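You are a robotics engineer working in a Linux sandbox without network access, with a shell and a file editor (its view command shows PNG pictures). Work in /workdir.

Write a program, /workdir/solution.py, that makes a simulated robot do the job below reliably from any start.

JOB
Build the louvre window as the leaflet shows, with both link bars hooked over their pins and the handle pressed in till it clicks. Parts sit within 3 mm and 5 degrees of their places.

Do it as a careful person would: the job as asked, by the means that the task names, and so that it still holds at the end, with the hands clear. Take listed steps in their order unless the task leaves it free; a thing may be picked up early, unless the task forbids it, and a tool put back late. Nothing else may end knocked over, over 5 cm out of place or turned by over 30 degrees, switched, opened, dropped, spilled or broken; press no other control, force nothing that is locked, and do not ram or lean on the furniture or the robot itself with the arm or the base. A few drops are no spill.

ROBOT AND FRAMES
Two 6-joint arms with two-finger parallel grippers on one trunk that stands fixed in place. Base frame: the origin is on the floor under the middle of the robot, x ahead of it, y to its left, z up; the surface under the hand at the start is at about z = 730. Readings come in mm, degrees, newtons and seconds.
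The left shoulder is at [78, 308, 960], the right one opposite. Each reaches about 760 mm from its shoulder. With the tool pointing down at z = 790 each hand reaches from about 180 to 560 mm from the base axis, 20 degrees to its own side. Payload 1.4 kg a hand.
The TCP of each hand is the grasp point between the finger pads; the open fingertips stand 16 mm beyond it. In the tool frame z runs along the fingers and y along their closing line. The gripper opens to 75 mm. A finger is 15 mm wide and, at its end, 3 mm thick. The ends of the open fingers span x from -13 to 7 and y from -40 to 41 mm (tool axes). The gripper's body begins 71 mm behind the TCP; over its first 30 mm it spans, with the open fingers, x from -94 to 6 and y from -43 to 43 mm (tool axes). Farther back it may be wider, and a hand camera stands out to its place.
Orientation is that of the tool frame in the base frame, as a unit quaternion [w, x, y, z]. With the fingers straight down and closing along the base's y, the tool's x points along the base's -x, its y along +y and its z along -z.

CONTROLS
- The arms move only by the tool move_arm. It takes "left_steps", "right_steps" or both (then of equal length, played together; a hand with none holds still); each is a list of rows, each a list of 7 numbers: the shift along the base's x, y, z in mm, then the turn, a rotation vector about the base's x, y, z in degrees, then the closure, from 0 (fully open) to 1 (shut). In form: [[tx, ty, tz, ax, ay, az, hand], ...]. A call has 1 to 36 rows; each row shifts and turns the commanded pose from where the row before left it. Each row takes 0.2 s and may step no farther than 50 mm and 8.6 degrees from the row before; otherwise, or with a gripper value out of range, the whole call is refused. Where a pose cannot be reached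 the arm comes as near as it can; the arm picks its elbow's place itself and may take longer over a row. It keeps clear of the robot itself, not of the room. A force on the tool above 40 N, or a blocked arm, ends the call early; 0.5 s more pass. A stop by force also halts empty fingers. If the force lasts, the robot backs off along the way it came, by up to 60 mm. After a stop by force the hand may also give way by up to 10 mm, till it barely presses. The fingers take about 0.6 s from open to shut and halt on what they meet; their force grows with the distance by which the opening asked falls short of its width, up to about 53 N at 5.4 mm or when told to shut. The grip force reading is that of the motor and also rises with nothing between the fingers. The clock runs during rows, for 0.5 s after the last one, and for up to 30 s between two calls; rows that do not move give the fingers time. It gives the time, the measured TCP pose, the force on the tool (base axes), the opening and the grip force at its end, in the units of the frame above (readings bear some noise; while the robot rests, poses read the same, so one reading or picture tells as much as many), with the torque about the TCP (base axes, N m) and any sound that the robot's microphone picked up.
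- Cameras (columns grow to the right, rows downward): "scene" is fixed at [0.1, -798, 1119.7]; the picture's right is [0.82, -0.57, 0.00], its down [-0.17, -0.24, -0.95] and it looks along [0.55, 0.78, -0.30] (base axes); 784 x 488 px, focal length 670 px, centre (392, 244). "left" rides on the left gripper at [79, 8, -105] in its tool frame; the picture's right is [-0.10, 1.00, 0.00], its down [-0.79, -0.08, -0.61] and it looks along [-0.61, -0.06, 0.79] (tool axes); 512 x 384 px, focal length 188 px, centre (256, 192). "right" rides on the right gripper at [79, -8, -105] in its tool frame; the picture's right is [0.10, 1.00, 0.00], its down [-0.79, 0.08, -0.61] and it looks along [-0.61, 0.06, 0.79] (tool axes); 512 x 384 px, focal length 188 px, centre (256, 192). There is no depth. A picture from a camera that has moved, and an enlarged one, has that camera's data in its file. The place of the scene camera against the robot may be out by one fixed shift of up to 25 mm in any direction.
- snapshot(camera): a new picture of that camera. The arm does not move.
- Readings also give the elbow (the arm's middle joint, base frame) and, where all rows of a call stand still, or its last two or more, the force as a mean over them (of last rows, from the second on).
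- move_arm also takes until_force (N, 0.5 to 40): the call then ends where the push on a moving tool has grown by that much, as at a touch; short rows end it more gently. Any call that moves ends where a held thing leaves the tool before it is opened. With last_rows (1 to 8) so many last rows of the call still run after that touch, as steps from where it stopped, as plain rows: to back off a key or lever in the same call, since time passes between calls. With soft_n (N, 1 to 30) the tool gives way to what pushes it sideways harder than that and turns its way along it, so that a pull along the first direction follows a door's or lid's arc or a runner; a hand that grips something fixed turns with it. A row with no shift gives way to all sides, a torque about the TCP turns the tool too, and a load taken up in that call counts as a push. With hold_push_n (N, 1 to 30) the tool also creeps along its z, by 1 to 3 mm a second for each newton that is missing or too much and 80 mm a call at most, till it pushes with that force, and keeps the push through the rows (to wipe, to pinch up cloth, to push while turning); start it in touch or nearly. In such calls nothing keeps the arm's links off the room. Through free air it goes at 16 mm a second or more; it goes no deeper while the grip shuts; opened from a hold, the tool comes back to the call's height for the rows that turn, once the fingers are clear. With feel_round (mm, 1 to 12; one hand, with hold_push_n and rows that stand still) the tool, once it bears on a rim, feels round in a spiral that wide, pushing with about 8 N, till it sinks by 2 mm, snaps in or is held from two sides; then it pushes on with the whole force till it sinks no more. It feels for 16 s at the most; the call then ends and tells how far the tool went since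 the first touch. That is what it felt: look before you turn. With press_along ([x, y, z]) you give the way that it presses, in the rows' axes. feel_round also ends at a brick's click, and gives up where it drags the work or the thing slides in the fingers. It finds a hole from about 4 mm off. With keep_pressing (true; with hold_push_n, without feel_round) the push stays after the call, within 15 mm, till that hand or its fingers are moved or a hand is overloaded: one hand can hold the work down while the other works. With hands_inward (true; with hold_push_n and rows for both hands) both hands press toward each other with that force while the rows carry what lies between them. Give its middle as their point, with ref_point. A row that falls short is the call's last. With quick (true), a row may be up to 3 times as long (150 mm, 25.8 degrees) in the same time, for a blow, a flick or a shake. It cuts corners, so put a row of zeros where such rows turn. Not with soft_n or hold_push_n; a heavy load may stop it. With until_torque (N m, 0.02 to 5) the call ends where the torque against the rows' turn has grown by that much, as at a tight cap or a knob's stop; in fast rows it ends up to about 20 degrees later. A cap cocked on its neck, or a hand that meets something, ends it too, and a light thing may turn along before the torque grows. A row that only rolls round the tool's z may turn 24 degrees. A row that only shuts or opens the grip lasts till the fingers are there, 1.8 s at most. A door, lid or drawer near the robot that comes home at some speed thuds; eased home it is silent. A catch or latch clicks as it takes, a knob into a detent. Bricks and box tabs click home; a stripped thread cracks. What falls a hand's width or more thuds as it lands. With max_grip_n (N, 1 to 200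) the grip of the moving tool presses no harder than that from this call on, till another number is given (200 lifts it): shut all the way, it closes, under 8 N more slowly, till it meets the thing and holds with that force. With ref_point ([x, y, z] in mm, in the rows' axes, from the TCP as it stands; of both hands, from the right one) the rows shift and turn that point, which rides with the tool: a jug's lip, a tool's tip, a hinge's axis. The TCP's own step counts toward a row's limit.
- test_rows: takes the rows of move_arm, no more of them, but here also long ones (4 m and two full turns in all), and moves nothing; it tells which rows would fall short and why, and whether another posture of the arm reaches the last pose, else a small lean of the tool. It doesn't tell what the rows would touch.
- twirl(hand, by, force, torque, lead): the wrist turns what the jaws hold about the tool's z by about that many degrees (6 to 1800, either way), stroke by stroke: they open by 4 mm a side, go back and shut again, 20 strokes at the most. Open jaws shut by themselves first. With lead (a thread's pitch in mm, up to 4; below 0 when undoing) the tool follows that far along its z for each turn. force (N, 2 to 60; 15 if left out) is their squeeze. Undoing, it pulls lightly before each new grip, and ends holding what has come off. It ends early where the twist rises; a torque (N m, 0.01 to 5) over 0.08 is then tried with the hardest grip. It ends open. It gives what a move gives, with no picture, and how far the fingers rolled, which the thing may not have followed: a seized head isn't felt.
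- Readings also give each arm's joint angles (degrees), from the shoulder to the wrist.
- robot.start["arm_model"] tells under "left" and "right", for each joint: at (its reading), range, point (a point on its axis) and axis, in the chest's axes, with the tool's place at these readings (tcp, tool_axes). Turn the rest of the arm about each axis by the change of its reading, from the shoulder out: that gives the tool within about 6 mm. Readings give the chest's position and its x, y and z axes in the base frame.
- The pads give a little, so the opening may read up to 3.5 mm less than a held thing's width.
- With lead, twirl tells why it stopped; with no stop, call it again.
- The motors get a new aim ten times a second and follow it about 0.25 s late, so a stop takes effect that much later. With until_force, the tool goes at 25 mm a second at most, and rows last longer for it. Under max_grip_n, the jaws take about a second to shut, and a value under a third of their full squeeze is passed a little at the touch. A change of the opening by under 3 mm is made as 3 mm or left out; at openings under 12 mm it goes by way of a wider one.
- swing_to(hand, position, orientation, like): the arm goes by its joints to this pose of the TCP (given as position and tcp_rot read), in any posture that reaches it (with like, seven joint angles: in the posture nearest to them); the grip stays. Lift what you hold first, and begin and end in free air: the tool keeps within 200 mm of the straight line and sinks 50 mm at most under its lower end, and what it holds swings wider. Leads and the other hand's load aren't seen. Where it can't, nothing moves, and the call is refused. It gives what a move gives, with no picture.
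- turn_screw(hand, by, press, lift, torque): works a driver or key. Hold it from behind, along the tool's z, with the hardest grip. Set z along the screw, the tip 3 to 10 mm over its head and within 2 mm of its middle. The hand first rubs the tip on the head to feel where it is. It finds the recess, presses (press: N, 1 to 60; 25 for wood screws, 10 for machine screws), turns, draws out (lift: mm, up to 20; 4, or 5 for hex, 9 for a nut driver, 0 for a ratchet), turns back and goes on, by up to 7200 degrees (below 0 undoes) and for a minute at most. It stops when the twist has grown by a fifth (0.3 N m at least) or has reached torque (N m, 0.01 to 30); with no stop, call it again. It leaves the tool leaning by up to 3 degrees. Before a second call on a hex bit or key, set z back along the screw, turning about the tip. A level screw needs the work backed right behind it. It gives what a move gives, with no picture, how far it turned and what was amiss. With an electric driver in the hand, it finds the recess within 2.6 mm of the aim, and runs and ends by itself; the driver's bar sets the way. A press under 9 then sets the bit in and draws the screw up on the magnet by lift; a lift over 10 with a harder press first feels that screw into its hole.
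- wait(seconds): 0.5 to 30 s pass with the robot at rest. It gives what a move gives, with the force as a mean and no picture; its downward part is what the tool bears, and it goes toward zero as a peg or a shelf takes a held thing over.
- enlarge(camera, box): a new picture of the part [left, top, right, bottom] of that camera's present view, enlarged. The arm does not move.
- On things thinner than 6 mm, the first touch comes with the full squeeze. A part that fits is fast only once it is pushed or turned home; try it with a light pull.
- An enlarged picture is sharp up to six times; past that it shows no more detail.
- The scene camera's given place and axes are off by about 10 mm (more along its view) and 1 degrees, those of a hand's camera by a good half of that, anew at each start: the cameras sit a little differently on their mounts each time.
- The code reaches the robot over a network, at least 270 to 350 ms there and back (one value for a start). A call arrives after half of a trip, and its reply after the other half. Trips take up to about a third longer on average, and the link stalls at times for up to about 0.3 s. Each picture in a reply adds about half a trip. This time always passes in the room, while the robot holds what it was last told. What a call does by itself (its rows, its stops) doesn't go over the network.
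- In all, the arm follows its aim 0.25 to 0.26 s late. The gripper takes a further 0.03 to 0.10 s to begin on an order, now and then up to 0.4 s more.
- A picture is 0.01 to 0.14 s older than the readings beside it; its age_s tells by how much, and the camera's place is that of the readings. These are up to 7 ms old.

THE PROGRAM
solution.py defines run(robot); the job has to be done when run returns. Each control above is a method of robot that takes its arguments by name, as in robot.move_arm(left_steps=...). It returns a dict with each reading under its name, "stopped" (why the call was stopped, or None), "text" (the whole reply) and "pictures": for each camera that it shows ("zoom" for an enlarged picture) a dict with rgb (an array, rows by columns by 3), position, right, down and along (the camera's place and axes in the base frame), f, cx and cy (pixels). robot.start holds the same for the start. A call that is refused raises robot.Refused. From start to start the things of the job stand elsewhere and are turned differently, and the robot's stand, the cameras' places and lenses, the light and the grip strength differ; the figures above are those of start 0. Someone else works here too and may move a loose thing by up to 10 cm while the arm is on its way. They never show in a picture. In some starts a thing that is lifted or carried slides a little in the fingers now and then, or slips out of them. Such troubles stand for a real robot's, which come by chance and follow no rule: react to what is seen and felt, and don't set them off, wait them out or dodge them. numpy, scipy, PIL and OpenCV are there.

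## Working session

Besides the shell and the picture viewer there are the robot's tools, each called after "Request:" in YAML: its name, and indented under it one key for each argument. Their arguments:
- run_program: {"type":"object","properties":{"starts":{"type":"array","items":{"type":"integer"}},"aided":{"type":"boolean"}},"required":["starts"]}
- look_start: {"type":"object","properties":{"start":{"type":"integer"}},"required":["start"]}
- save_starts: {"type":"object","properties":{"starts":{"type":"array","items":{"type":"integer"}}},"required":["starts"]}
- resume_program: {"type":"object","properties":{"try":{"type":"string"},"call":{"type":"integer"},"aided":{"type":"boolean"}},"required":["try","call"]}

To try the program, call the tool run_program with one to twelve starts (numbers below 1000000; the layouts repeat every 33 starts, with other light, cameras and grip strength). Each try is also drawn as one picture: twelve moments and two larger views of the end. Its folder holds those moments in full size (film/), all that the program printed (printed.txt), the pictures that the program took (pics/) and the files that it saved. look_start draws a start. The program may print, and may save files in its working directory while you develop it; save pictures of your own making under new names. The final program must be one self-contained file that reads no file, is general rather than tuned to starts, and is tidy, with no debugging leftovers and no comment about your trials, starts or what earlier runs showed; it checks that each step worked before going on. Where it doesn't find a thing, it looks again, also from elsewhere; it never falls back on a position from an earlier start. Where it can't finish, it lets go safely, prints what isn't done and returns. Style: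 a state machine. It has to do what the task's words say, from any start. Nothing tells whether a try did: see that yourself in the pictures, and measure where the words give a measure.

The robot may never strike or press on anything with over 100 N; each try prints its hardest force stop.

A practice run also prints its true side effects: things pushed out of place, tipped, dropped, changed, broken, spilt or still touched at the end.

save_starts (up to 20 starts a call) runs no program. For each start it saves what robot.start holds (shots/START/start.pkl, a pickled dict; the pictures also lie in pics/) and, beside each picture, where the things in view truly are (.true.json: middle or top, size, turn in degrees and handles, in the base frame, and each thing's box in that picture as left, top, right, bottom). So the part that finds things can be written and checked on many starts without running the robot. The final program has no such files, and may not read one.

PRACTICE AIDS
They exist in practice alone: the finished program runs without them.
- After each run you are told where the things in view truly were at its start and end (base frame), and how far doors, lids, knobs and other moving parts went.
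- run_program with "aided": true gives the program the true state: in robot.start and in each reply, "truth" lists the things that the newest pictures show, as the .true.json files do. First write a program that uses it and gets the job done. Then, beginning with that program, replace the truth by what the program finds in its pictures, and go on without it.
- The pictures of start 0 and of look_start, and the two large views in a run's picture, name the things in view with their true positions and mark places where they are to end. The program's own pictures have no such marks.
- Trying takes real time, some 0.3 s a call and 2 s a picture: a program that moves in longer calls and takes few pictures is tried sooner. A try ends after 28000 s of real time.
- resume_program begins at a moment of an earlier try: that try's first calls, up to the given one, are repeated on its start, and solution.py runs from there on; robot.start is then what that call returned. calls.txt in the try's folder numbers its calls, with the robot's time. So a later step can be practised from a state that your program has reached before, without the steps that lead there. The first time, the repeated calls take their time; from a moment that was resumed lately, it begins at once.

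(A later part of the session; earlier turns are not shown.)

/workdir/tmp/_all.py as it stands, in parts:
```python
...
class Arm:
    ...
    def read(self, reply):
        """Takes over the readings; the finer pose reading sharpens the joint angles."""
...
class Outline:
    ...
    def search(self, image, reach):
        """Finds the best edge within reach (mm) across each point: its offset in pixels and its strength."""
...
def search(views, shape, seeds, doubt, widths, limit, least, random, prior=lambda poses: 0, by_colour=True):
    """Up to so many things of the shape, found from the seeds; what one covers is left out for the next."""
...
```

View /workdir/tmp/s1.png

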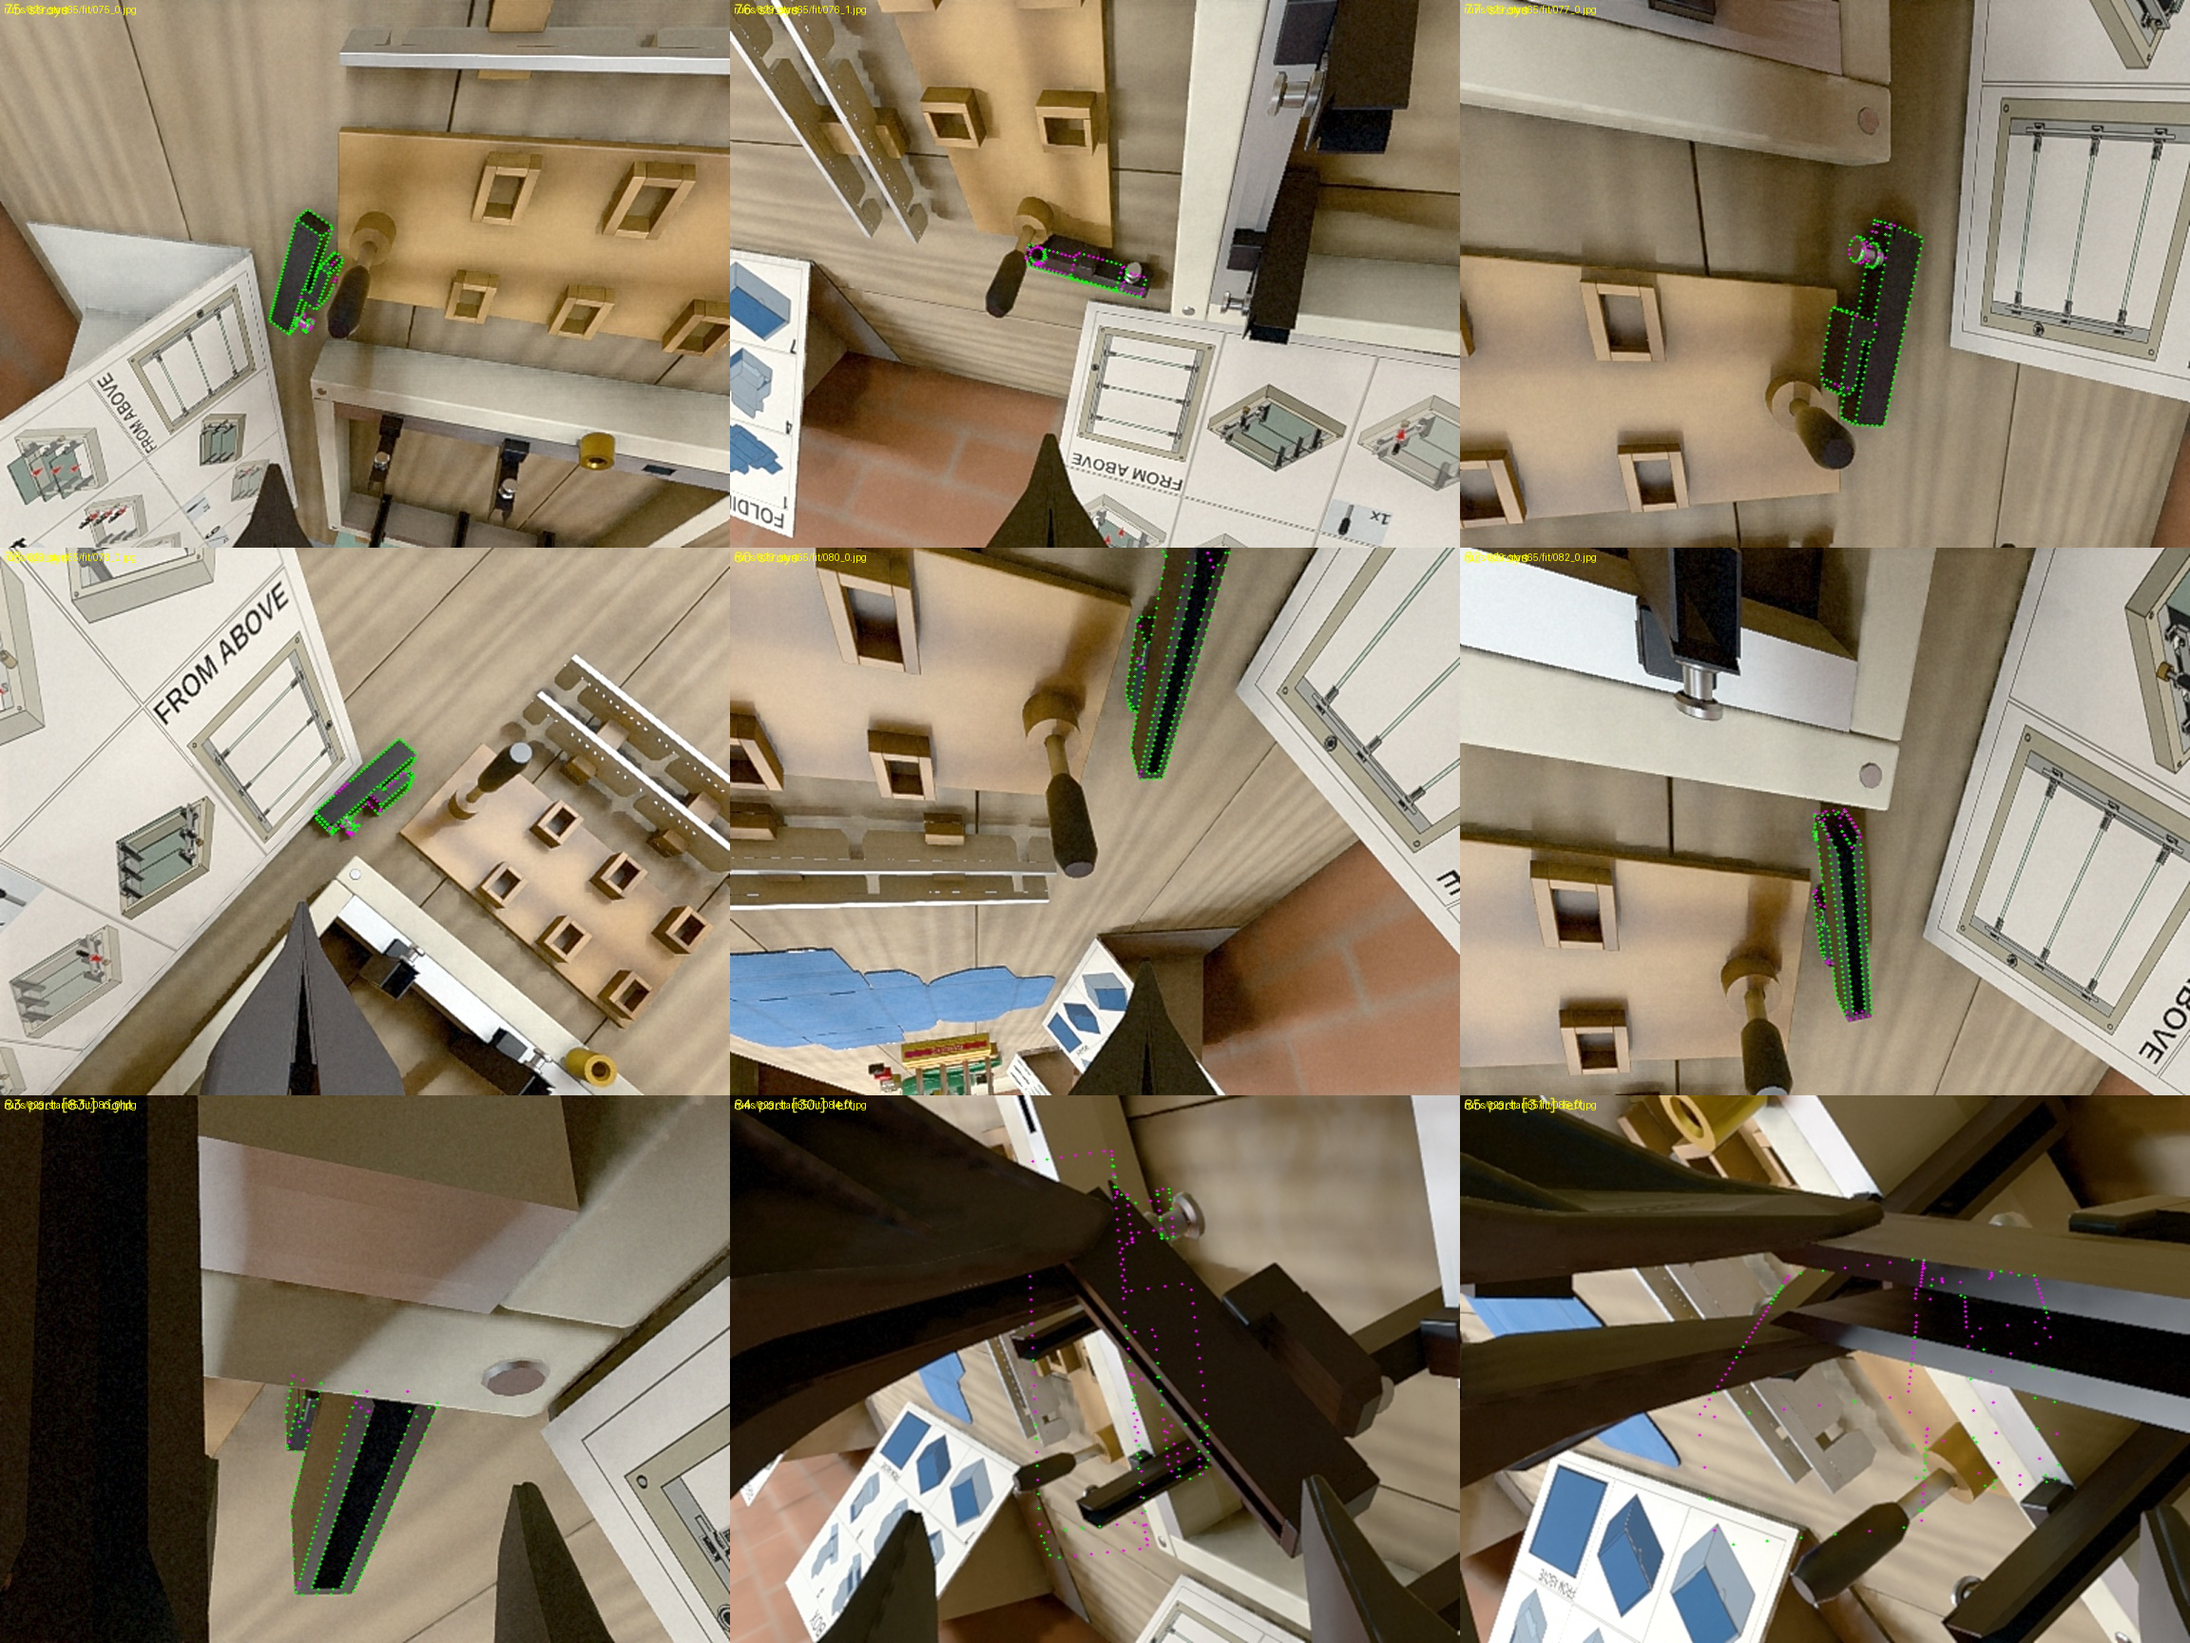

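```bash
cd /workdir; cat src/d_vision.py
```

```text
# ---------------------------------------------------------------- fitting models to pictures

CAMERA_DOUBT = np.array([1.0, 1.0, 1.0, 0.2, 0.2, 0.2])


def sample(image, pixels):
    flat = pixels.astype(np.float32).reshape(len(pixels), -1, 2)
    values = cv2.remap(image, flat[..., 0], flat[..., 1], cv2.INTER_LINEAR, borderMode=cv2.BORDER_REPLICATE)
    return values.reshape(pixels.shape[:-1] + image.shape[2:])


class View:
    """A hand camera's picture, with the camera's pose and the depth at which the robot blocks each pixel."""

    def __init__(self, picture, arm, balls):
        self.arm, self.motors, self.rgb = arm, arm.motors, picture["rgb"]
        self.f, self.c = picture["f"], np.array([picture["cx"], picture["cy"]]) - 0.5
        self.T, self.masks = arm.camera(self.motors), {}
        self.blocked = np.full(self.rgb.shape[:2], 9999, np.uint16)
        centres, radii = put(inv(self.T), balls[:, :3]), balls[:, 3] * 1.05 + 1
        ahead = (centres[:, 2] > 5) & (norm(centres) > 1.3 * radii)
        centres, radii = centres[ahead], radii[ahead]
        widths = radii / np.sqrt(1 - (radii / norm(centres)) ** 2)
        rims = put(heading(centres, [1, 0, 0]), rod("z", (0, 0), [(0, 1)], 12)) * widths[:, None, None]
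        rims += centres[:, None]
        corners = np.clip(rims[..., :2] / np.maximum(rims[..., 2:], 2) * self.f + self.c, -9000, 9000)
        depths = norm(centres) - radii
        for k in np.argsort(-depths):
            cv2.fillConvexPoly(self.blocked, corners[k].round().astype(np.int32), int(depths[k]))

    @property
    def eye(self):
        return self.T[:3, 3]

    @property
    def image(self):
        return self.rgb.astype(np.float32)

    def pixels(self, points):
        local = (points - self.eye) @ self.T[:3, :3]
        return local[..., :2] / np.maximum(local[..., 2:], 1) * self.f + self.c

    def probe(self, image, poses, points):
        """The image's values at the points of a thing, for each of its poses; NaN outside the picture."""
        lens = np.array([[self.f, 0, self.c[0], 0], [0, self.f, self.c[1], 0], [0, 0, 1, 0]]) @ inv(self.T)
        points, values = np.swapaxes(points, -1, -2).astype(np.float32), []
        for k in range(0, len(poses), 2000):
            M = (lens @ poses[k:k + 2000]).astype(np.float32)
            x, y, z = np.swapaxes(M[..., :3] @ (points[k:k + 2000] if points.ndim == 3 else points) + M[..., 3:], 0, 1)
            z = np.maximum(z, 1)
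            values.append(cv2.remap(image, x / z, y / z, cv2.INTER_LINEAR, borderValue=(np.nan,) * 4))
        return np.concatenate(values) if values else np.zeros((0, points.shape[-1]))

    def likeness(self, colour):
        """How well each pixel fits a colour, from 0 to 1; the wood in the picture sets the scale."""
        if colour not in self.masks:
            self.masks[colour] = self.mask(colour)
        return self.masks[colour]

    def mask(self, colour):
        red, green, blue = np.moveaxis(cv2.GaussianBlur(self.image, (0, 0), 0.8) + 1, -1, 0)
        wood = (red - blue > 0.2 * green) & (green > 50)
        wood |= wood.sum() < 500
        warmth, light = (red - blue) / max(np.percentile((red - blue)[wood], 45), 25), green / np.median(green[wood])
        if colour == "dark":
            grey = np.minimum((0.5 + 2 * np.maximum(0.45 - light, 0) - warmth) / 0.06, (0.3 - (blue - red - 8) / green) / 0.03)
            return expit(grey) * expit((1.2 - light) / 0.08)
        if colour == "pale":
            return expit((0.6 - warmth / light) / 0.1) * expit((red / np.median(red[wood]) - 0.85) / 0.06)
        if colour == "orange":
            return expit((warmth / light - 1.35) / 0.12)
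        if colour == "green":
            return expit((1.08 - red / green) / 0.03) * expit((0.97 - blue / green) / 0.02)
        size = 2 * int(6 * self.f / (self.eye[2] - TABLE)) + 3
        return expit((cv2.morphologyEx(blue, cv2.MORPH_TOPHAT, np.ones((size, size))) - 22) / 6) * expit((0.8 - warmth) / 0.1)

    def without(self, things):
        """The same view with what these things cover left out."""
        view = copy.copy(self)
        view.blocked = self.blocked.copy()
        for thing in things:
            for corners in thing.shape.solids:
                corners = put(thing.T, corners)
                depth = (corners - self.eye) @ self.T[:3, 2] - 20
                cuts = [a + (b - a) * u / (u - v) for a, u in zip(corners[depth > 0], depth[depth > 0])
                        for b, v in zip(corners[depth <= 0], depth[depth <= 0])]
                if depth.max() > 0:
                    pixels = self.pixels(np.vstack([corners[depth > 0], *cuts])).round().astype(np.int32)
                    cv2.fillConvexPoly(view.blocked, cv2.convexHull(pixels), 0)
        return view

    def unblocked(self, image):
        """The image with NaN where the robot is in the way."""
        image = image.astype(np.float32)
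        image[self.blocked < 9999] = np.nan
        return image

    def rays(self, pixels):
        return unit(np.concatenate([(pixels - self.c) / self.f, np.ones(pixels.shape[:-1] + (1,))], -1)
                    @ self.T[:3, :3].T)

    def shows(self, points, pixels=None):
        """Which points lie in the picture and are not behind the robot."""
        pixels = self.pixels(points) if pixels is None else pixels
        inside = ((pixels > 2) & (pixels < np.array(self.blocked.shape[::-1]) - 3)).all(-1)
        inside &= (points - self.eye) @ self.T[:3, 2] > 20
        index = np.where(inside[..., None], pixels, 0).round().astype(int)
        return inside & (self.blocked[index[..., 1], index[..., 0]] > norm(points - self.eye))


class Outline:
    """The edge points of a thing that a view should show, and where it does show edges near them."""

    def __init__(self, view, thing, others=()):
        shape, T = thing.shape, thing.T
        index, rim = shape.seen(put(inv(T), view.eye))
        points = put(T, shape.points[index])
        keep = view.shows(points)
        for other in others:
            if other is not thing and keep.any():
                offset, rays = other.centre - view.eye, unit(points - view.eye)
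                near = keep & (offset @ offset - (rays @ offset) ** 2 < other.shape.radius ** 2)
                keep[near] = ~other.shape.hides(put(inv(other.T), view.eye), put(inv(other.T), points[near]))
        self.view, self.thing, self.index, self.rim = view, thing, index[keep], rim[keep]
        self.weight = shape.weight[self.index]
        self.project()

    def project(self):
        view, shape, T = self.view, self.thing.shape, self.thing.T
        self.points = put(T, shape.points[self.index])
        self.pixels = view.pixels(self.points)
        along = view.pixels(self.points + shape.tangents[self.index] @ T[:3, :3].T) - self.pixels
        outward = view.pixels(self.points + unit(shape.normals[self.index].sum(1)) @ T[:3, :3].T) - self.pixels
        self.normals = unit(along)[:, ::-1] * [-1, 1]
        self.normals *= np.where(np.sum(outward * self.normals, 1) < 0, -1, 1)[:, None]
        self.scale = view.f / np.maximum((self.points - view.eye) @ view.T[:3, 2], 20)
        self.length = norm(along) * shape.length[self.index]

    def search(self, image, reach):
        """Finds the best edge within reach (mm) across each point: its offset in pixels and its strength."""
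        self.reach = reach = max(1.5, reach * np.median(self.scale))
        step = max(0.5, reach / 16)
        offsets = np.arange(-np.ceil(reach / step) - 2, np.ceil(reach / step) + 3) * step
        along = self.normals[:, ::-1] * [-1, 1] * np.clip(self.length, 1, 9)[:, None] / 3
        across = self.pixels[:, None] + offsets[:, None] * self.normals[:, None]
        profile = sum(sample(image, across + k * along[:, None]) for k in (-1, 0, 1)) / 3
        slope = norm(profile[:, 2:] - profile[:, :-2]) * (4.6 / np.sqrt(profile.mean((1, 2)) + 4))[:, None]
        slope[:, 1:-1] = slope[:, 1:-1] / 2 + (slope[:, 2:] + slope[:, :-2]) / 4
        a, b, c = slope[:, :-2], slope[:, 1:-1], slope[:, 2:]
        merit = ((b >= a) & (b > c) & (b > 2.5)) * np.minimum(b, 25) ** 0.7 * np.exp(-(offsets[2:-2] / reach) ** 2)
        best = np.arange(len(merit)), merit.argmax(1)
        a, b, c = a[best], b[best], c[best]
        self.offset = offsets[2:-2][best[1]] + step / 2 * np.clip((a - c) / np.minimum(a - 2 * b + c, -1e-6), -1, 1)
        self.strength = np.where(merit[best] > 0, np.minimum(b / 12, 1), 0)

    def equations(self):
        """Normal equations for a nudge of the thing about the base's origin."""
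        view = self.view
        local = (self.points - view.eye) @ view.T[:3, :3]
        pull = np.c_[self.normals, -np.sum(self.normals * local[:, :2], 1) / local[:, 2]] @ view.T[:3, :3].T
        J = np.c_[pull, np.radians(np.cross(self.points, pull))] * self.scale[:, None]
        share = self.weight * np.minimum(self.length / self.scale / 10, 1) / (0.4 ** 2 + (0.25 * self.scale) ** 2)
        weight = share * self.strength / (1 + (self.offset / (0.4 * self.reach)) ** 2) ** 2
        return J.T @ (J * weight[:, None]), J.T @ (weight * self.offset)

    def rater(self, width):
        """A function that rates poses near the thing's by the contrast across these edges, width pixels a side."""
        view, shape = self.view, self.thing.shape
        image = view.unblocked(np.sqrt(cv2.GaussianBlur(view.image, (0, 0), 0.6 * width) + 4))
        across = np.c_[self.normals, 0 * self.scale] @ view.T[:3, :3].T @ self.thing.T[:3, :3]
        across *= width / self.scale[:, None]
        points = np.vstack([shape.points[self.index] + across, shape.points[self.index] - across])
        weights = self.weight * self.length / np.maximum(self.scale, 3) * np.where(self.rim, 1, 0.6)

        def rate(poses):
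            one, two = np.split(view.probe(image, poses, points), 2, axis=1)
            contrast = np.nan_to_num(np.einsum("pnc,pnc->pn", one - two, one - two))
            return contrast / (contrast + 2.0) @ weights

        return rate

    def support(self):
        """The length of outline (mm) that has an edge right on it, and the whole length."""
        length = self.weight * self.length / self.scale * np.where(self.rim, 1, 0.5)
        on = np.exp(-self.offset ** 2 / (0.8 ** 2 + (0.5 * self.scale) ** 2)) * np.minimum(2 * self.strength, 1)
        return np.array([length @ on, length.sum()])


def about_origin(point):
    """Maps a nudge about a point to the same nudge about the base's origin."""
    A = np.eye(6)
    A[:3, 3:] = np.radians(np.cross(point, np.eye(3))).T
    return A


class Belief:
    """Where a view or thing is thought to be, and how surely: doubts are along the axes given (or the base's).

    With an anchor, the belief rides along with that view, as a held part does with its hand's camera.
    """

    def __init__(self, item, doubt, axes=np.eye(3), anchor=None):
        self.item, self.anchor = item, anchor
        self.pivot = item.shape.centre if isinstance(item, Thing) else np.zeros(3)
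        self.guess = (inv(anchor.T) if anchor else np.eye(4)) @ item.T @ shift(*self.pivot)
        axes = np.kron(np.eye(2), axes)
        self.weight = axes @ np.diag(1 / np.square(doubt)) @ axes.T

    @property
    def point(self):
        return put(self.item.T, self.pivot)

    def miss(self):
        return gap(self.item.T @ shift(*self.pivot), self.anchor.T @ self.guess if self.anchor else self.guess)


def adjust(views, things, beliefs, reaches, others=()):
    """Moves the views and things that have a belief till the things' edges lie on those in the pictures.

    Returns the outlines as they end. The others only hide things.
    """
    slot = {id(belief.item): slice(6 * k, 6 * k + 6) for k, belief in enumerate(beliefs)}
    images, outlines = {id(view): view.image for view in views}, []
    for k, reach in enumerate([*reaches, reaches[-1]]):
        if k % 2 == 0:
            outlines = [Outline(view, thing, [*things, *others]) for view in views for thing in things]
            outlines = [outline for outline in outlines if len(outline.index) > 3]
        for outline in outlines:
            outline.project()
            outline.search(images[id(outline.view)], reach)
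        if k == len(reaches) or not beliefs:
            break
        levers = {id(belief.item): about_origin(belief.point) for belief in beliefs}
        H, g = np.zeros((6 * len(beliefs),) * 2), np.zeros(6 * len(beliefs))
        for belief in beliefs:
            J = np.zeros((6, len(g)))
            J[:, slot[id(belief.item)]] = np.eye(6)
            if id(belief.anchor) in slot:
                J[:, slot[id(belief.anchor)]] = -about_origin(-belief.point) @ levers[id(belief.anchor)]
            H, g = H + J.T @ belief.weight @ J, g - J.T @ belief.weight @ belief.miss()
        for outline in outlines:
            J = np.zeros((6, len(g)))
            for item, sign in ((outline.thing, 1), (outline.view, -1)):
                if id(item) in slot:
                    J[:, slot[id(item)]] = sign * levers[id(item)]
            A, b = outline.equations()
            H, g = H + J.T @ A @ J, g + J.T @ b
        step = np.linalg.solve(H, g)
        for belief in beliefs:
            belief.item.T = nudge(belief.item.T, step[slot[id(belief.item)]], belief.point)
    return outlines


def support(outlines, thing=None):
    """The share of a thing's outline that the pictures bear out, and the length (mm) they bear out."""
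    on, whole = sum((o.support() for o in outlines if thing in (None, o.thing)), np.zeros(2))
    return on / max(whole, 20), on


def appraiser(views, shape, centre, width, by_colour=True):
    """A function that rates any poses of the shape by its colour and by the contrast over width mm across its edges."""
    images = []
    for view in views:
        blur = max(0.6 * width * view.f / norm(centre - view.eye), 0.6)
        colour = view.likeness(shape.colour) if by_colour else np.ones(view.blocked.shape)
        layers = np.dstack([np.sqrt(view.image[..., ::2] + 4), colour])
        images.append(view.unblocked(cv2.GaussianBlur(layers, (0, 0), blur)))
    points, across, outer = np.split(shape.aspects, [3, 6], axis=2)
    pairs = np.concatenate([points - width * across, points + width * across], 1)

    def rate(poses):
        total, seen = 0, 0
        for view, image in zip(views, images):
            aspect = ((put(inv(poses), view.eye) - shape.centre) @ DIRECTIONS.T).argmax(1)
            step = np.subtract(*np.split(view.probe(image, poses, pairs[aspect]), 2, axis=1))
            contrast = step[..., 0] ** 2 + step[..., 1] ** 2
            edges = contrast / (contrast + 1.0) + 0.5 * step[..., 2] * outer[aspect, :, 0]
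            colour = view.probe(image, poses, shape.spots)[..., 2]
            total = total + np.nan_to_num(edges).mean(1) + 1.5 * np.nan_to_num(colour - 1).mean(1)
            seen = seen + np.isfinite(edges).mean(1)
        return total / np.maximum(seen, 0.7 * min(len(views), 3)) - np.maximum(1 - seen, 0)

    return lambda poses: np.concatenate([rate(poses[k:k + 4000]) for k in range(0, len(poses), 4000)])


def tint(views, colour, poses, points):
    """For each pose, how well the points show the colour: the mean over the views, less where few views see them."""
    values = np.array([view.probe(view.unblocked(view.likeness(colour)), poses, points) for view in views])
    return (np.nansum(values, 0) / np.maximum(np.isfinite(values).sum(0), min(len(views), 2))).mean(1)


def hunt(score, views, shape, seeds, reach, doubt, random, rounds=20, width=40, keep=8):
    """Improves the seed poses by ever smaller random nudges; returns the poses and their scores, best first.

    A nudge moves the shape by about reach mm as the views see it, and by no more than the doubt: six sizes along
    and about the base's axes, or six nudges.
    """
    moved = put(nudge(seeds[:, None], np.eye(7, 6, -1), put(seeds, shape.centre)[:, None]), shape.corners)
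    H = np.linalg.inv(doubt.T @ doubt) if np.ndim(doubt) == 2 else np.diag(1 / np.square(doubt))
    for view in views:
        rays = moved - view.eye
        J = ((unit(rays[:, 1:]) - unit(rays[:, :1])) * norm(rays[:, :1])[..., None]).reshape(len(seeds), 6, -1)
        H = H + J @ np.swapaxes(J, 1, 2) / (8 * len(views) * reach ** 2)
    best, merits, spreads = seeds, score(seeds), np.swapaxes(np.linalg.cholesky(np.linalg.inv(H)), 1, 2)
    for k in range(rounds):
        steps = random.normal(size=(len(best), width, 6)) @ spreads * 0.2 ** (k / rounds)
        steps *= random.uniform(0.15, 1, (len(best), width, 1))
        trials = nudge(best[:, None], steps, put(best, shape.centre)[:, None])
        scores = score(trials.reshape(-1, 4, 4)).reshape(len(best), width)
        rows, picks = np.arange(len(best)), scores.argmax(1)
        best = np.where((scores[rows, picks] > merits)[:, None, None], trials[rows, picks], best)
        merits = np.maximum(merits, scores[rows, picks])
        order = np.argsort(-merits)[:max(keep, int(0.87 * len(best)))]
        best, merits, spreads = best[order], merits[order], spreads[order]
    return best, merits


def resting(shape, poses):
    """Rates poses by how likely it is that the shape has come to rest in them."""
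    balls = carry(poses, shape.balls[::len(shape.balls) // 40 + 1])
    height = (balls[..., 2] - balls[..., 3]).min(-1) - TABLE
    inward = np.maximum(200 - balls[..., 0].mean(-1), 0)
    return -(np.minimum(height + 2, 0) / 12) ** 2 - np.clip(height - 2, 0, 60) / 400 - (inward / 30) ** 2


def spread_out(poses, merit, count):
    """So many of the poses with a merit above zero: the best of each square of the table first, then the next best."""
    order = np.argsort(-merit)[:np.sum(merit > 0)]
    cells = poses[order, :2, 3] // 42 @ [1000, 1]
    by_cell = np.argsort(cells, kind="stable")
    rank = np.arange(len(order)) - np.searchsorted(cells[by_cell], cells[by_cell])
    return poses[order[by_cell[np.argsort(rank, kind="stable")[:count]]]]


def tumbled(views, shape, low, high, solids, random):
    """Poses in which a long, dark thing may lie in a part of the table, judged by colour alone.

    Wide dark areas, such as the floor beyond the table's edge, are left out.
    """
    axes = [*(np.arange(a, b, 7) for a, b in zip(low, high)), TABLE + np.arange(7, 72, 8)]
    spots = shift(*grid(*axes))
    merit = tint(views, shape.colour, spots, np.zeros((1, 3)))
    backdrop = grey_opening(merit.reshape([len(axis) for axis in axes]), (9, 9, 1), mode="nearest").ravel()
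    merit -= np.maximum(backdrop + 0.2, 0.6)
    spots, merit = spots[merit > 0], merit[merit > 0]
    for thing in solids:
        merit[thing.distance(spots[:, :3, 3]) < 2] = 0
    yaw, pitch = grid(np.arange(0, 180, 12), (-55, -32, -14, 0, 14, 32, 55))
    slants = np.vstack([turn("z", yaw) @ turn("y", 90 + pitch), [np.eye(4)]])
    lines = (spread_out(spots, merit, 1800)[:, None] @ slants).reshape(-1, 4, 4)
    half, middle = np.ptp(shape.spots[:, 2]) / 2, np.median(shape.spots, 0)
    lines = lines[lines[:, 2, 3] - half * np.abs(lines[:, 2, 2]) > TABLE]
    merit = tint(views, shape.colour, lines, block([0], [0], np.linspace(-half, half, 7)))
    lines = random.permutation(spread_out(lines, merit - 0.6, 6000))[:1400]
    flip, roll = grid((0, 180), np.arange(0, 360, 45))
    return (lines[:, None] @ turn("x", flip) @ turn("z", roll) @ shift(*-middle)).reshape(-1, 4, 4)


def strewn(shape, low, high, random, count=120000):
    """Poses in which a flat thing may stand, lie or lean in a part of the table."""
    leaning = random.random(count) < 0.4
    roll = np.where(leaning, random.uniform(0, 180, count), random.choice([0, 90, 90], count))
    poses = (shift(*random.uniform(low, high, (count, 2)).T, 0) @ turn("z", random.uniform(0, 360, count))
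             @ turn("y", leaning * random.normal(0, 12, count)) @ turn("x", roll) @ shift(*-shape.centre))
    height = np.where(roll == 0, 6, random.choice([0, 0, 0, FRAME_TOP], count))
    return shift(0, 0, TABLE + height - put(poses, shape.corners)[..., 2].min(1)) @ poses


def search(views, shape, seeds, doubt, widths, limit, least, random, prior=lambda poses: 0, by_colour=True):
    """Up to so many things of the shape, found from the seeds; what one covers is left out for the next."""
    found = []
    while len(found) < limit and len(seeds):
        rest, poses, centre = [view.without(found) for view in views], seeds, put(seeds, shape.centre).mean(0)
        for stage, width in enumerate(widths, 1):
            rate = appraiser(rest, shape, centre, width, by_colour)
            scores = rate(poses) + prior(poses)
            if stage == 1:
                seeds = seeds[np.argsort(-scores)[:6 * len(seeds) // 10 + 1]]
            poses = distinct(poses, scores, 48 // stage, 2 * width, shape.radius / 2)
            poses, scores = hunt(lambda poses: rate(poses) + prior(poses), views, shape, poses, 2.5 * width, doubt,
                                 random, 12, 30, 48 // (stage + 1))
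        new, fill = [], np.c_[shape.spots, np.zeros(len(shape.spots))] if shape.balls is None else shape.balls
        for T, score in zip(poses, scores):
            if score > max(least, scores[0] - 0.25) and len(found + new) < limit and all(
                    thing.clearance(carry(T, fill)) > (15 if thing in new else -3) for thing in found + new):
                new.append(Thing(shape, T))
                new[-1].score = score  #DEV
        for thing in new:
            seeds = seeds[thing.distance(put(seeds, shape.spots[::4])).min(1, initial=9) > min(shape.radius / 8 - 7, 8)]
        found += new
        if not new:
            break
    return found


def register(view, things, doubt, random, others=()):
    """Sets a view's pose by things whose places are known; returns their outlines."""
    outlines = [Outline(view, thing, [*things, *others]) for thing in things]
    outlines = [outline for outline in outlines if len(outline.index) > 10]
    if outlines:
        first, worlds = outlines[0].thing, nudge(np.eye(4), random.normal(size=(1500, 6)) * doubt, view.eye)
        for size, count in ((2.5, 24), (1.2, 6)):
            raters = [(outline.rater(max(size * np.median(outline.scale), 0.9)), outline.thing) for outline in outlines]

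            def score(poses):
                slip = norm(gap(first.T @ inv(poses) @ view.T, view.T) / doubt)
                return sum(rate(poses @ inv(first.T) @ thing.T) for rate, thing in raters) / (1 + 0.012 * slip ** 2)

            seeds = (worlds @ first.T)[np.argsort(-score(worlds @ first.T))[:count]]
            worlds = hunt(score, [view], first.shape, seeds, 2 * size, 2 * doubt, random, 12, 24, 6)[0] @ inv(first.T)
        view.T = inv(worlds[0]) @ view.T
    return adjust([view], things, [Belief(view, doubt)], (2, 2, 1.5, 1.5), others)


def refit(views, part, doubt, random, axes=np.eye(3), others=()):
    """Sets a part's pose, which is known but for the doubt (along the axes); returns its outlines."""
    shape, spread = part.shape, np.diag(doubt) @ np.kron(np.eye(2), axes.T)
    belief, start, trials = Belief(part, doubt, axes), part.T @ shift(*shape.centre), []

    def prior(poses):
        return -0.012 * norm(gap(poses @ shift(*shape.centre), start) @ np.linalg.inv(spread)) ** 2

    seeds = nudge(part.T, random.normal(size=(2500, 6)) * random.uniform(0, 1.5, (2500, 1)) @ spread, part.centre)
    guess, centre = part.T, part.centre
    for by_colour in (False,) if shape is BAR else (True, False):
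        poses = seeds
        for width, count in ((1.6, 32), (0.8, 12)):
            rate = appraiser(views, shape, centre, width, by_colour)
            poses = distinct(poses, rate(poses) + prior(poses), count, 2 * width, shape.radius / 2)
            poses, scores = hunt(lambda poses: rate(poses) + prior(poses), views, shape, poses, 2.5 * width, spread,
                                 random, 12, 30, 2 * count // 3)
        for part.T in [*distinct(poses, scores, 4, 2, shape.radius / 2), guess]:
            outlines = adjust(views, [part], [belief], (1.5, 1.5, 1, 1), others)
            trials.append((support(outlines)[0] + 0.8 * prior(part.T), part.T, outlines))
        merits = [merit for merit, _, _ in trials] + 0.3 * rate(np.array([T for _, T, _ in trials]))
        _, part.T, outlines = trials[merits.argmax()]
        if support(outlines)[0] > 0.68:
            break
    return outlines


def distinct(poses, scores, count, apart, lever=100.0):
    """The best poses, each at least so far from the better ones; a turn counts as its way at this lever."""
    order = np.argsort(-scores)[:200 * count]
    poses = poses[order]
    marks = np.c_[poses[:, :3, 3], poses[:, :3, :3].reshape(-1, 9) * lever / np.sqrt(2)]
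    free, chosen = np.ones(len(poses), bool), []
    while free.any() and len(chosen) < count:
        chosen.append(free.argmax())
        free &= norm(marks - marks[chosen[-1]]) > apart
    return poses[chosen]
```

```bash
cd /workdir; cat > tmp/ho.py <<'EOF'
import re,glob,sys
for f in sorted(glob.glob('runs/02[6-9]_*/out.txt')+glob.glob('runs/03*/out.txt')):
    st=None; out=[]
    for l in open(f):
        m=re.search(r'STATE (\w+) call \d+ step (\d+)',l)
        if m: st,step=m.groups()
        if st==sys.argv[1]:
            m=re.search(r'FIT \d+ part \[([^\]]*)\] (\S+) (\d+) \[([^\]]*)\]',l)
            if m:
                v=[float(x) for x in m[4].split()]
                out.append('%s:%s(%.0f,%.0f)'%(step,m[2],sum(x*x for x in v[:3])**.5,sum(x*x for x in v[3:])**.5))
            if 'SETBACK' in l: out.append('FAIL')
    print(f.split('/')[1],' '.join(out))
EOF
python tmp/ho.py passing; echo; python tmp/ho.py picking
```

```text
026_start48 0:0.69(4,2) 1:0.68(1,7) 3:0.79(1,7) 4:0.88(2,1) 4:0.76(1,1) 5:0.80(4,8) 9:0.99(4,1) 9:0.70(7,2) 9:0.53(2,1)
026_start49 0:0.80(4,2)
026_start53 0:0.80(3,2) 1:0.64(2,4) 2:0.76(3,2) 3:0.48(5,2) 4:0.75(3,2)
026_start56 0:0.76(2,5) 1:0.45(3,2) 2:0.80(1,1) 3:0.67(2,3) 3:0.40(6,3) 3:0.76(4,2) 4:0.53(3,3) 5:0.36(6,2)
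027_start100 0:0.75(5,2) 1:0.81(3,4) 2:0.87(2,2) 3:0.88(3,9) 4:0.85(2,2)
027_start59 1:0.62(2,4) 2:0.49(1,1) 3:0.78(3,3) 4:0.82(2,1) 5:0.75(2,1)
027_start82 0:0.78(2,2) 1:0.76(5,1) 2:0.71(1,3) 3:0.74(5,8) 4:0.84(3,7)
027_start86 0:0.60(3,7) 1:0.42(1,1) 2:0.78(1,1) 3:0.78(2,6) 4:0.56(1,2) 5:0.53(2,3)
028_start133 0:0.75(3,5) 1:0.79(2,6) 2:0.73(4,1) 3:0.77(1,5) 4:0.83(5,3) 5:0.83(1,1)
028_start69 0:0.57(2,5) 1:0.58(4,5) 2:0.62(5,1) 3:0.73(1,1) 4:0.79(6,5) 5:0.58(2,3)
028_start76 0:0.83(1,1) 2:0.84(4,2) 3:0.75(4,2) 4:0.75(2,4)
028_start79 0:0.56(3,6) 1:0.84(4,1) 2:0.81(4,6) 3:0.73(3,5) 3:0.30(11,10) 3:0.81(5,2) 4:0.42(8,2)
029_start115 1:0.80(5,2) 2:0.81(1,5) 3:0.69(6,4) 4:0.79(2,1) 5:0.73(2,3) 9:0.90(2,1) 10:0.91(0,3)
029_start60 1:0.41(1,1) 2:0.66(4,5) 3:0.83(2,1) 4:0.80(2,7) 5:0.81(2,5)
029_start65 1:0.74(3,5) 2:0.83(3,1) 3:0.79(2,1) 3:0.54(8,6) 4:0.79(2,4) 4:0.74(2,3) 5:0.30(7,2) FAIL 5:0.38(10,4) FAIL
029_start92 0:0.56(4,7) 1:0.81(1,1) 2:0.54(7,6) 3:0.83(3,2) 5:0.80(3,1)

026_start48 0:0.83(3,0) 1:0.87(4,1) 2:0.63(4,3) 3:0.80(3,0) 4:0.74(2,2) 5:0.87(7,1) 6:0.90(2,1) 7:0.95(1,1) 8:0.98(1,1) 9:0.54(4,3) FAIL 9:0.84(3,1) 10:0.84(4,2) FAIL 10:0.87(2,5) 11:0.88(4,3)
026_start49 0:0.79(2,1) 0:0.73(5,1)
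026_start53 0:0.83(1,2) 1:0.84(2,1) 2:0.83(1,0) FAIL 2:0.84(1,1) 3:0.80(1,1) FAIL 3:0.76(1,1) 3:0.81(5,1) 4:0.69(4,1) 5:0.79(5,0) FAIL 5:0.79(5,0) FAIL 5:0.82(2,1) FAIL 5:0.81(1,1) FAIL 5:0.86(1,2) FAIL
026_start56 0:0.72(3,1) 1:0.85(3,0) 2:0.02(4,3) FAIL 2:0.86(3,1) 3:0.83(3,0) 3:0.75(4,1) 4:0.83(2,1) 5:0.76(5,1) 6:0.86(2,1) FAIL 6:0.84(2,1) 7:0.92(1,1) 8:0.91(1,1) 9:0.83(2,1) 10:0.84(2,3) 11:0.84(2,1)
027_start100 0:0.87(2,1) 1:0.84(5,1) 2:0.84(3,0) 3:0.89(2,0) 4:0.81(2,0)
027_start59 0:0.80(4,1) 1:0.87(0,1) 2:0.90(2,1) 3:0.88(1,1) 4:0.86(3,180) 4:0.86(3,0) 5:0.83(3,0) 6:0.94(10,6) FAIL 6:0.85(2,13) 6:0.68(1,2) FAIL 6:0.38(1,0) FAIL 6:0.82(7,4) FAIL 6:0.81(7,0) FAIL 6:0.79(1,1) FAIL 6:0.81(6,0) FAIL 6:0.46(1,2) FAIL
027_start82 0:0.85(1,1) 0:0.82(3,3) 1:0.82(2,1) 2:0.78(1,1) FAIL 2:0.78(4,1) FAIL 2:0.79(3,1) FAIL 2:0.81(2,2) 3:0.78(6,1) 4:0.73(6,1) 5:0.82(3,0) FAIL 5:0.80(4,2) FAIL 5:0.63(4,9) FAIL
027_start86 0:0.80(1,2) 1:0.80(2,1) 2:0.89(1,0) 3:0.86(2,1) 4:0.84(1,0) 5:0.82(1,0) 6:0.87(1,1) 7:0.91(5,5) FAIL 7:0.88(1,1) 8:0.93(0,2) 9:0.85(5,0) 10:0.79(3,2) FAIL 10:0.71(4,2) FAIL 10:0.95(2,8) 11:0.92(3,5)
028_start133 0:0.84(2,0) 1:0.69(2,1) 2:0.81(5,1) 3:0.88(3,1) 4:0.81(3,0) 5:0.81(3,1) 6:0.85(3,0) 7:0.84(3,0) 8:0.89(2,0) 9:0.76(4,1) 10:0.76(2,0) FAIL 10:0.82(2,1) 11:0.89(4,2)
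028_start69 0:0.11(10,7) FAIL 0:0.80(4,1) 1:0.82(2,1) 2:0.84(2,1) 3:0.84(4,1) 4:0.86(5,3) 5:0.82(3,1) 6:0.87(1,0) 7:0.94(2,0) 8:0.92(1,0) 9:0.46(3,1) FAIL 9:0.80(1,0) 10:0.85(1,1) 11:0.90(3,1)
028_start76 0:0.86(3,0) 1:0.87(1,2) 2:0.89(6,1) 3:0.89(3,2) 4:0.85(1,1) 5:0.39(2,1) FAIL 5:0.38(6,2) FAIL
028_start79 0:0.81(2,1) 1:0.57(1,1) FAIL 1:0.70(4,1) 2:0.68(3,1) 3:0.82(2,1) 4:0.78(2,1)
029_start115 0:0.77(6,0) 1:0.82(3,0) 2:0.84(3,0) 3:0.84(2,3) 4:0.86(2,3) 5:0.85(3,2) 6:0.94(2,0) 7:0.91(1,0) 8:0.93(3,0) 9:0.86(3,1) FAIL 9:0.82(3,1) 10:0.94(1,0) 11:0.91(2,2)
029_start60 0:0.74(3,2) 1:0.80(1,1) 2:0.78(3,1) 3:0.85(2,2) 4:0.86(1,3) 5:0.80(2,1) 6:0.85(1,1) 7:0.90(2,0) 8:0.88(1,0) 9:0.82(1,1) 10:0.63(2,1) FAIL 10:0.51(4,0) FAIL 10:0.44(4,0) FAIL 10:0.47(6,0) FAIL
029_start65 0:0.87(1,0) 1:0.84(1,0) 2:0.85(3,0) 3:0.80(2,2) 4:0.87(6,1) 5:0.83(4,1)
029_start92 0:0.81(1,1) 1:0.76(3,2) 2:0.80(3,1) 3:0.74(2,0) 4:0.72(2,1) 5:0.83(1,1) 6:0.84(2,0) 6:0.60(5,2) FAIL 6:0.76(1,0) FAIL 6:0.64(2,0) FAIL 6:0.79(2,0)
```

```bash
cd /workdir; python - <<'EOF'
import re,glob
for f in sorted(glob.glob('runs/02[6-9]_*/out.txt')):
    L=open(f).read().splitlines(); step=-1
    for i,l in enumerate(L):
        m=re.search(r'STATE (\w+) call \d+ step (\d+)',l)
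        if m: st,step=m[1],int(m[2])
        if step in(9,10) and st=='picking' and ('closed' in l or 'SETBACK' in l):
            prev=[x for x in L[max(0,i-8):i] if 'FIT' in x and 'part' in x]
            mv=re.search(r'to (\[.*?\]) err (\[.*?\])',L[i-1])
            print(f.split('/')[1][:11],step,l[7:95], '|', (prev[-1].split('|')[-1], mv and mv[1], mv and mv[2]) if 'closed' in l else '')
EOF
```

```text
026_start48 9 SETBACK the link bar is not where it was | 
026_start48 9 closed right short -0.7 width 3.8 4 [ 4.  -0.5  1.1  0.  -0.4 -0.1] | (' err [-1.8 -0.   1.2]', '[ 405.8 -286.9  759. ]', '[2.4 1.  0.6]')
026_start48 10 closed right short 7.8 width 17.8 4 [-2.  -2.3  7.2 -0.1  0.7 -0.6] | (' err [ 1.7  7.9 -3.7]', '[ 380.  -243.7  756.7]', '[-2.  -2.3  7.2]')
026_start48 10 SETBACK the fingers did not close on the part as they should | 
026_start48 10 closed right short 1.7 width 3.8 4 [-0.1  0.1  1.5  0.6  0.2 -0.4] | (' err [ 0.9 -1.3  0.3]', '[ 442.9 -249.3  761.3]', '[-1.1 -0.9  1.4]')
026_start56 9 closed right short -0.3 width 3.7 4 [ 0.9  0.7  0.2  0.1 -0.1  0.1] | (' err [-3.7 -0.1  1.2]', '[ 421.3 -296.9  761.2]', '[-0.3  1.1 -0.6]')
026_start56 10 closed right short -1.0 width 3.7 4 [-1.7  0.2 -1.7  0.2  0.3 -0. ] | (' err [-3.2  1.5  3.2]', '[ 413.2 -336.1  764.8]', '[-1.6  0.2 -1.3]')
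027_start86 9 closed left short 3.4 width 4.0 4 [ 2.1  2.1  5.   0.1 -0.2  1.6] | (' err [-1.5 -2.   5.5]', '[ 411.2 -198.   766.5]', '[ 0.4 -1.5  4.8]')
027_start86 10 closed right short -0.4 width 12.4 4 [-0.4 -4.3 -0.9 -0.  -0.   0.4] | (' err [-2.9 -3.   2.8]', '[ 413.1 -240.5  763.2]', '[ 0.  -1.4 -0.4]')
027_start86 10 SETBACK the fingers did not close on the part as they should | 
027_start86 10 closed right short 0.8 width 6.3 4 [-0.5 -4.9 -2.4 -1.9 -0.2  0.5] | (' err [-0.2  5.9  0.3]', '[ 461.6 -236.   754.1]', '[-0.5 -0.9  0.4]')
027_start86 10 SETBACK the part is caught | 
027_start86 10 closed right short -0.2 width 3.8 4 [ 0.8  3.8 -1.2  0.9  0.1 -0.1] | (' err [-2.8 -7.4  1.2]', '[ 403.2 -242.3  764.2]', '[ 0.9  1.  -0.4]')
028_start13 9 closed right short 5.4 width 3.6 4 [0.3 1.3 4.2 0.4 0.  0.2] | (' err [ 3.8  2.6 -0.5]', '[ 470.5 -334.   758.6]', '[-3.9 -0.   3.9]')
028_start13 10 closed right short 1.7 width 3.6 4 [-0.6  0.1  1.7 -0.1  0.1  0. ] | (' err [ 0.2  2.4 -1. ]', '[ 466.3 -294.3  761.8]', '[-0.9  0.6  1.5]')
028_start13 10 SETBACK the part has slipped out | 
028_start13 10 closed right short 0.7 width 3.6 4 [ 2.1 -0.6  1.5  0.  -0.3 -0. ] | (' err [1.1 3.6 1.4]', '[ 464.2 -293.3  762.1]', '[1.2 0.7 1. ]')
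028_start69 9 SETBACK the link bar is not where it was | 
028_start69 9 closed right short 5.5 width 3.9 4 [-1.1  0.9  2.6 -1.4  0.2  3. ] | (' err [-1.7 -0.2 -0.7]', '[ 421.7 -285.9  757.3]', '[-4.   0.9  3.6]')
028_start69 10 closed right short 0.4 width 3.6 4 [ 0.2 -0.1  0.4  0.   0.3  0.1] | (' err [ 1.1 -1.3  3.3]', '[ 417.1 -248.6  763.8]', '[-0.4 -0.6  0.2]')
029_start11 9 closed right short 1.8 width 3.6 4 [ 0.6 -0.4  1.7 -0.4 -0.1 -0.3] | (' err [-1.3 -0.5  0.5]', '[ 410.  -247.4  760.3]', '[-1.9  1.5  0.6]')
029_start11 9 SETBACK the part has slipped out | 
029_start11 9 closed right short 1.7 width 3.6 4 [-1.5  0.5  1.1  0.2  0.   0.3] | (' err [-0.8 -0.8  0.5]', '[ 410.4 -287.7  760.2]', '[-1.6 -0.2  0.9]')
029_start11 10 closed right short 0.6 width 22.7 24 [-1.5  0.6  0.2  0.2  0.1  0.2] | (' err [1.2 1.6 1.9]', '[ 464.1 -251.8  762.9]', '[-1.4  0.8  0.6]')
029_start60 9 closed right short -1.3 width 3.7 4 [-2.   0.3 -1.8  0.2  0.5 -0.1] | (' err [-1.5 -2.2  1.7]', '[ 364.7 -239.1  762.9]', '[-2.2 -0.1 -1.7]')
029_start60 10 closed left short 1.7 width 12.7 4 [-1.2  6.2  2.4  0.9  0.8  1.1] | (' err [-2.5 -3.3  0.5]', '[ 349.8 -200.   760.2]', '[-0.5  0.4  1.5]')
029_start60 10 SETBACK the fingers did not close on the part as they should | 
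029_start60 10 closed left short 1.6 width 12.2 4 [-0.2  4.9  2.2  0.8  1.1  0.5] | (' err [ 1.8 -3.6  4.1]', '[ 366.2 -198.1  764.4]', '[-0.5  1.7  1.2]')
029_start60 10 SETBACK the fingers did not close on the part as they should | 
029_start60 10 SETBACK the link bar is not where it was | 
029_start60 10 SETBACK the link bar is not where it was | 
```

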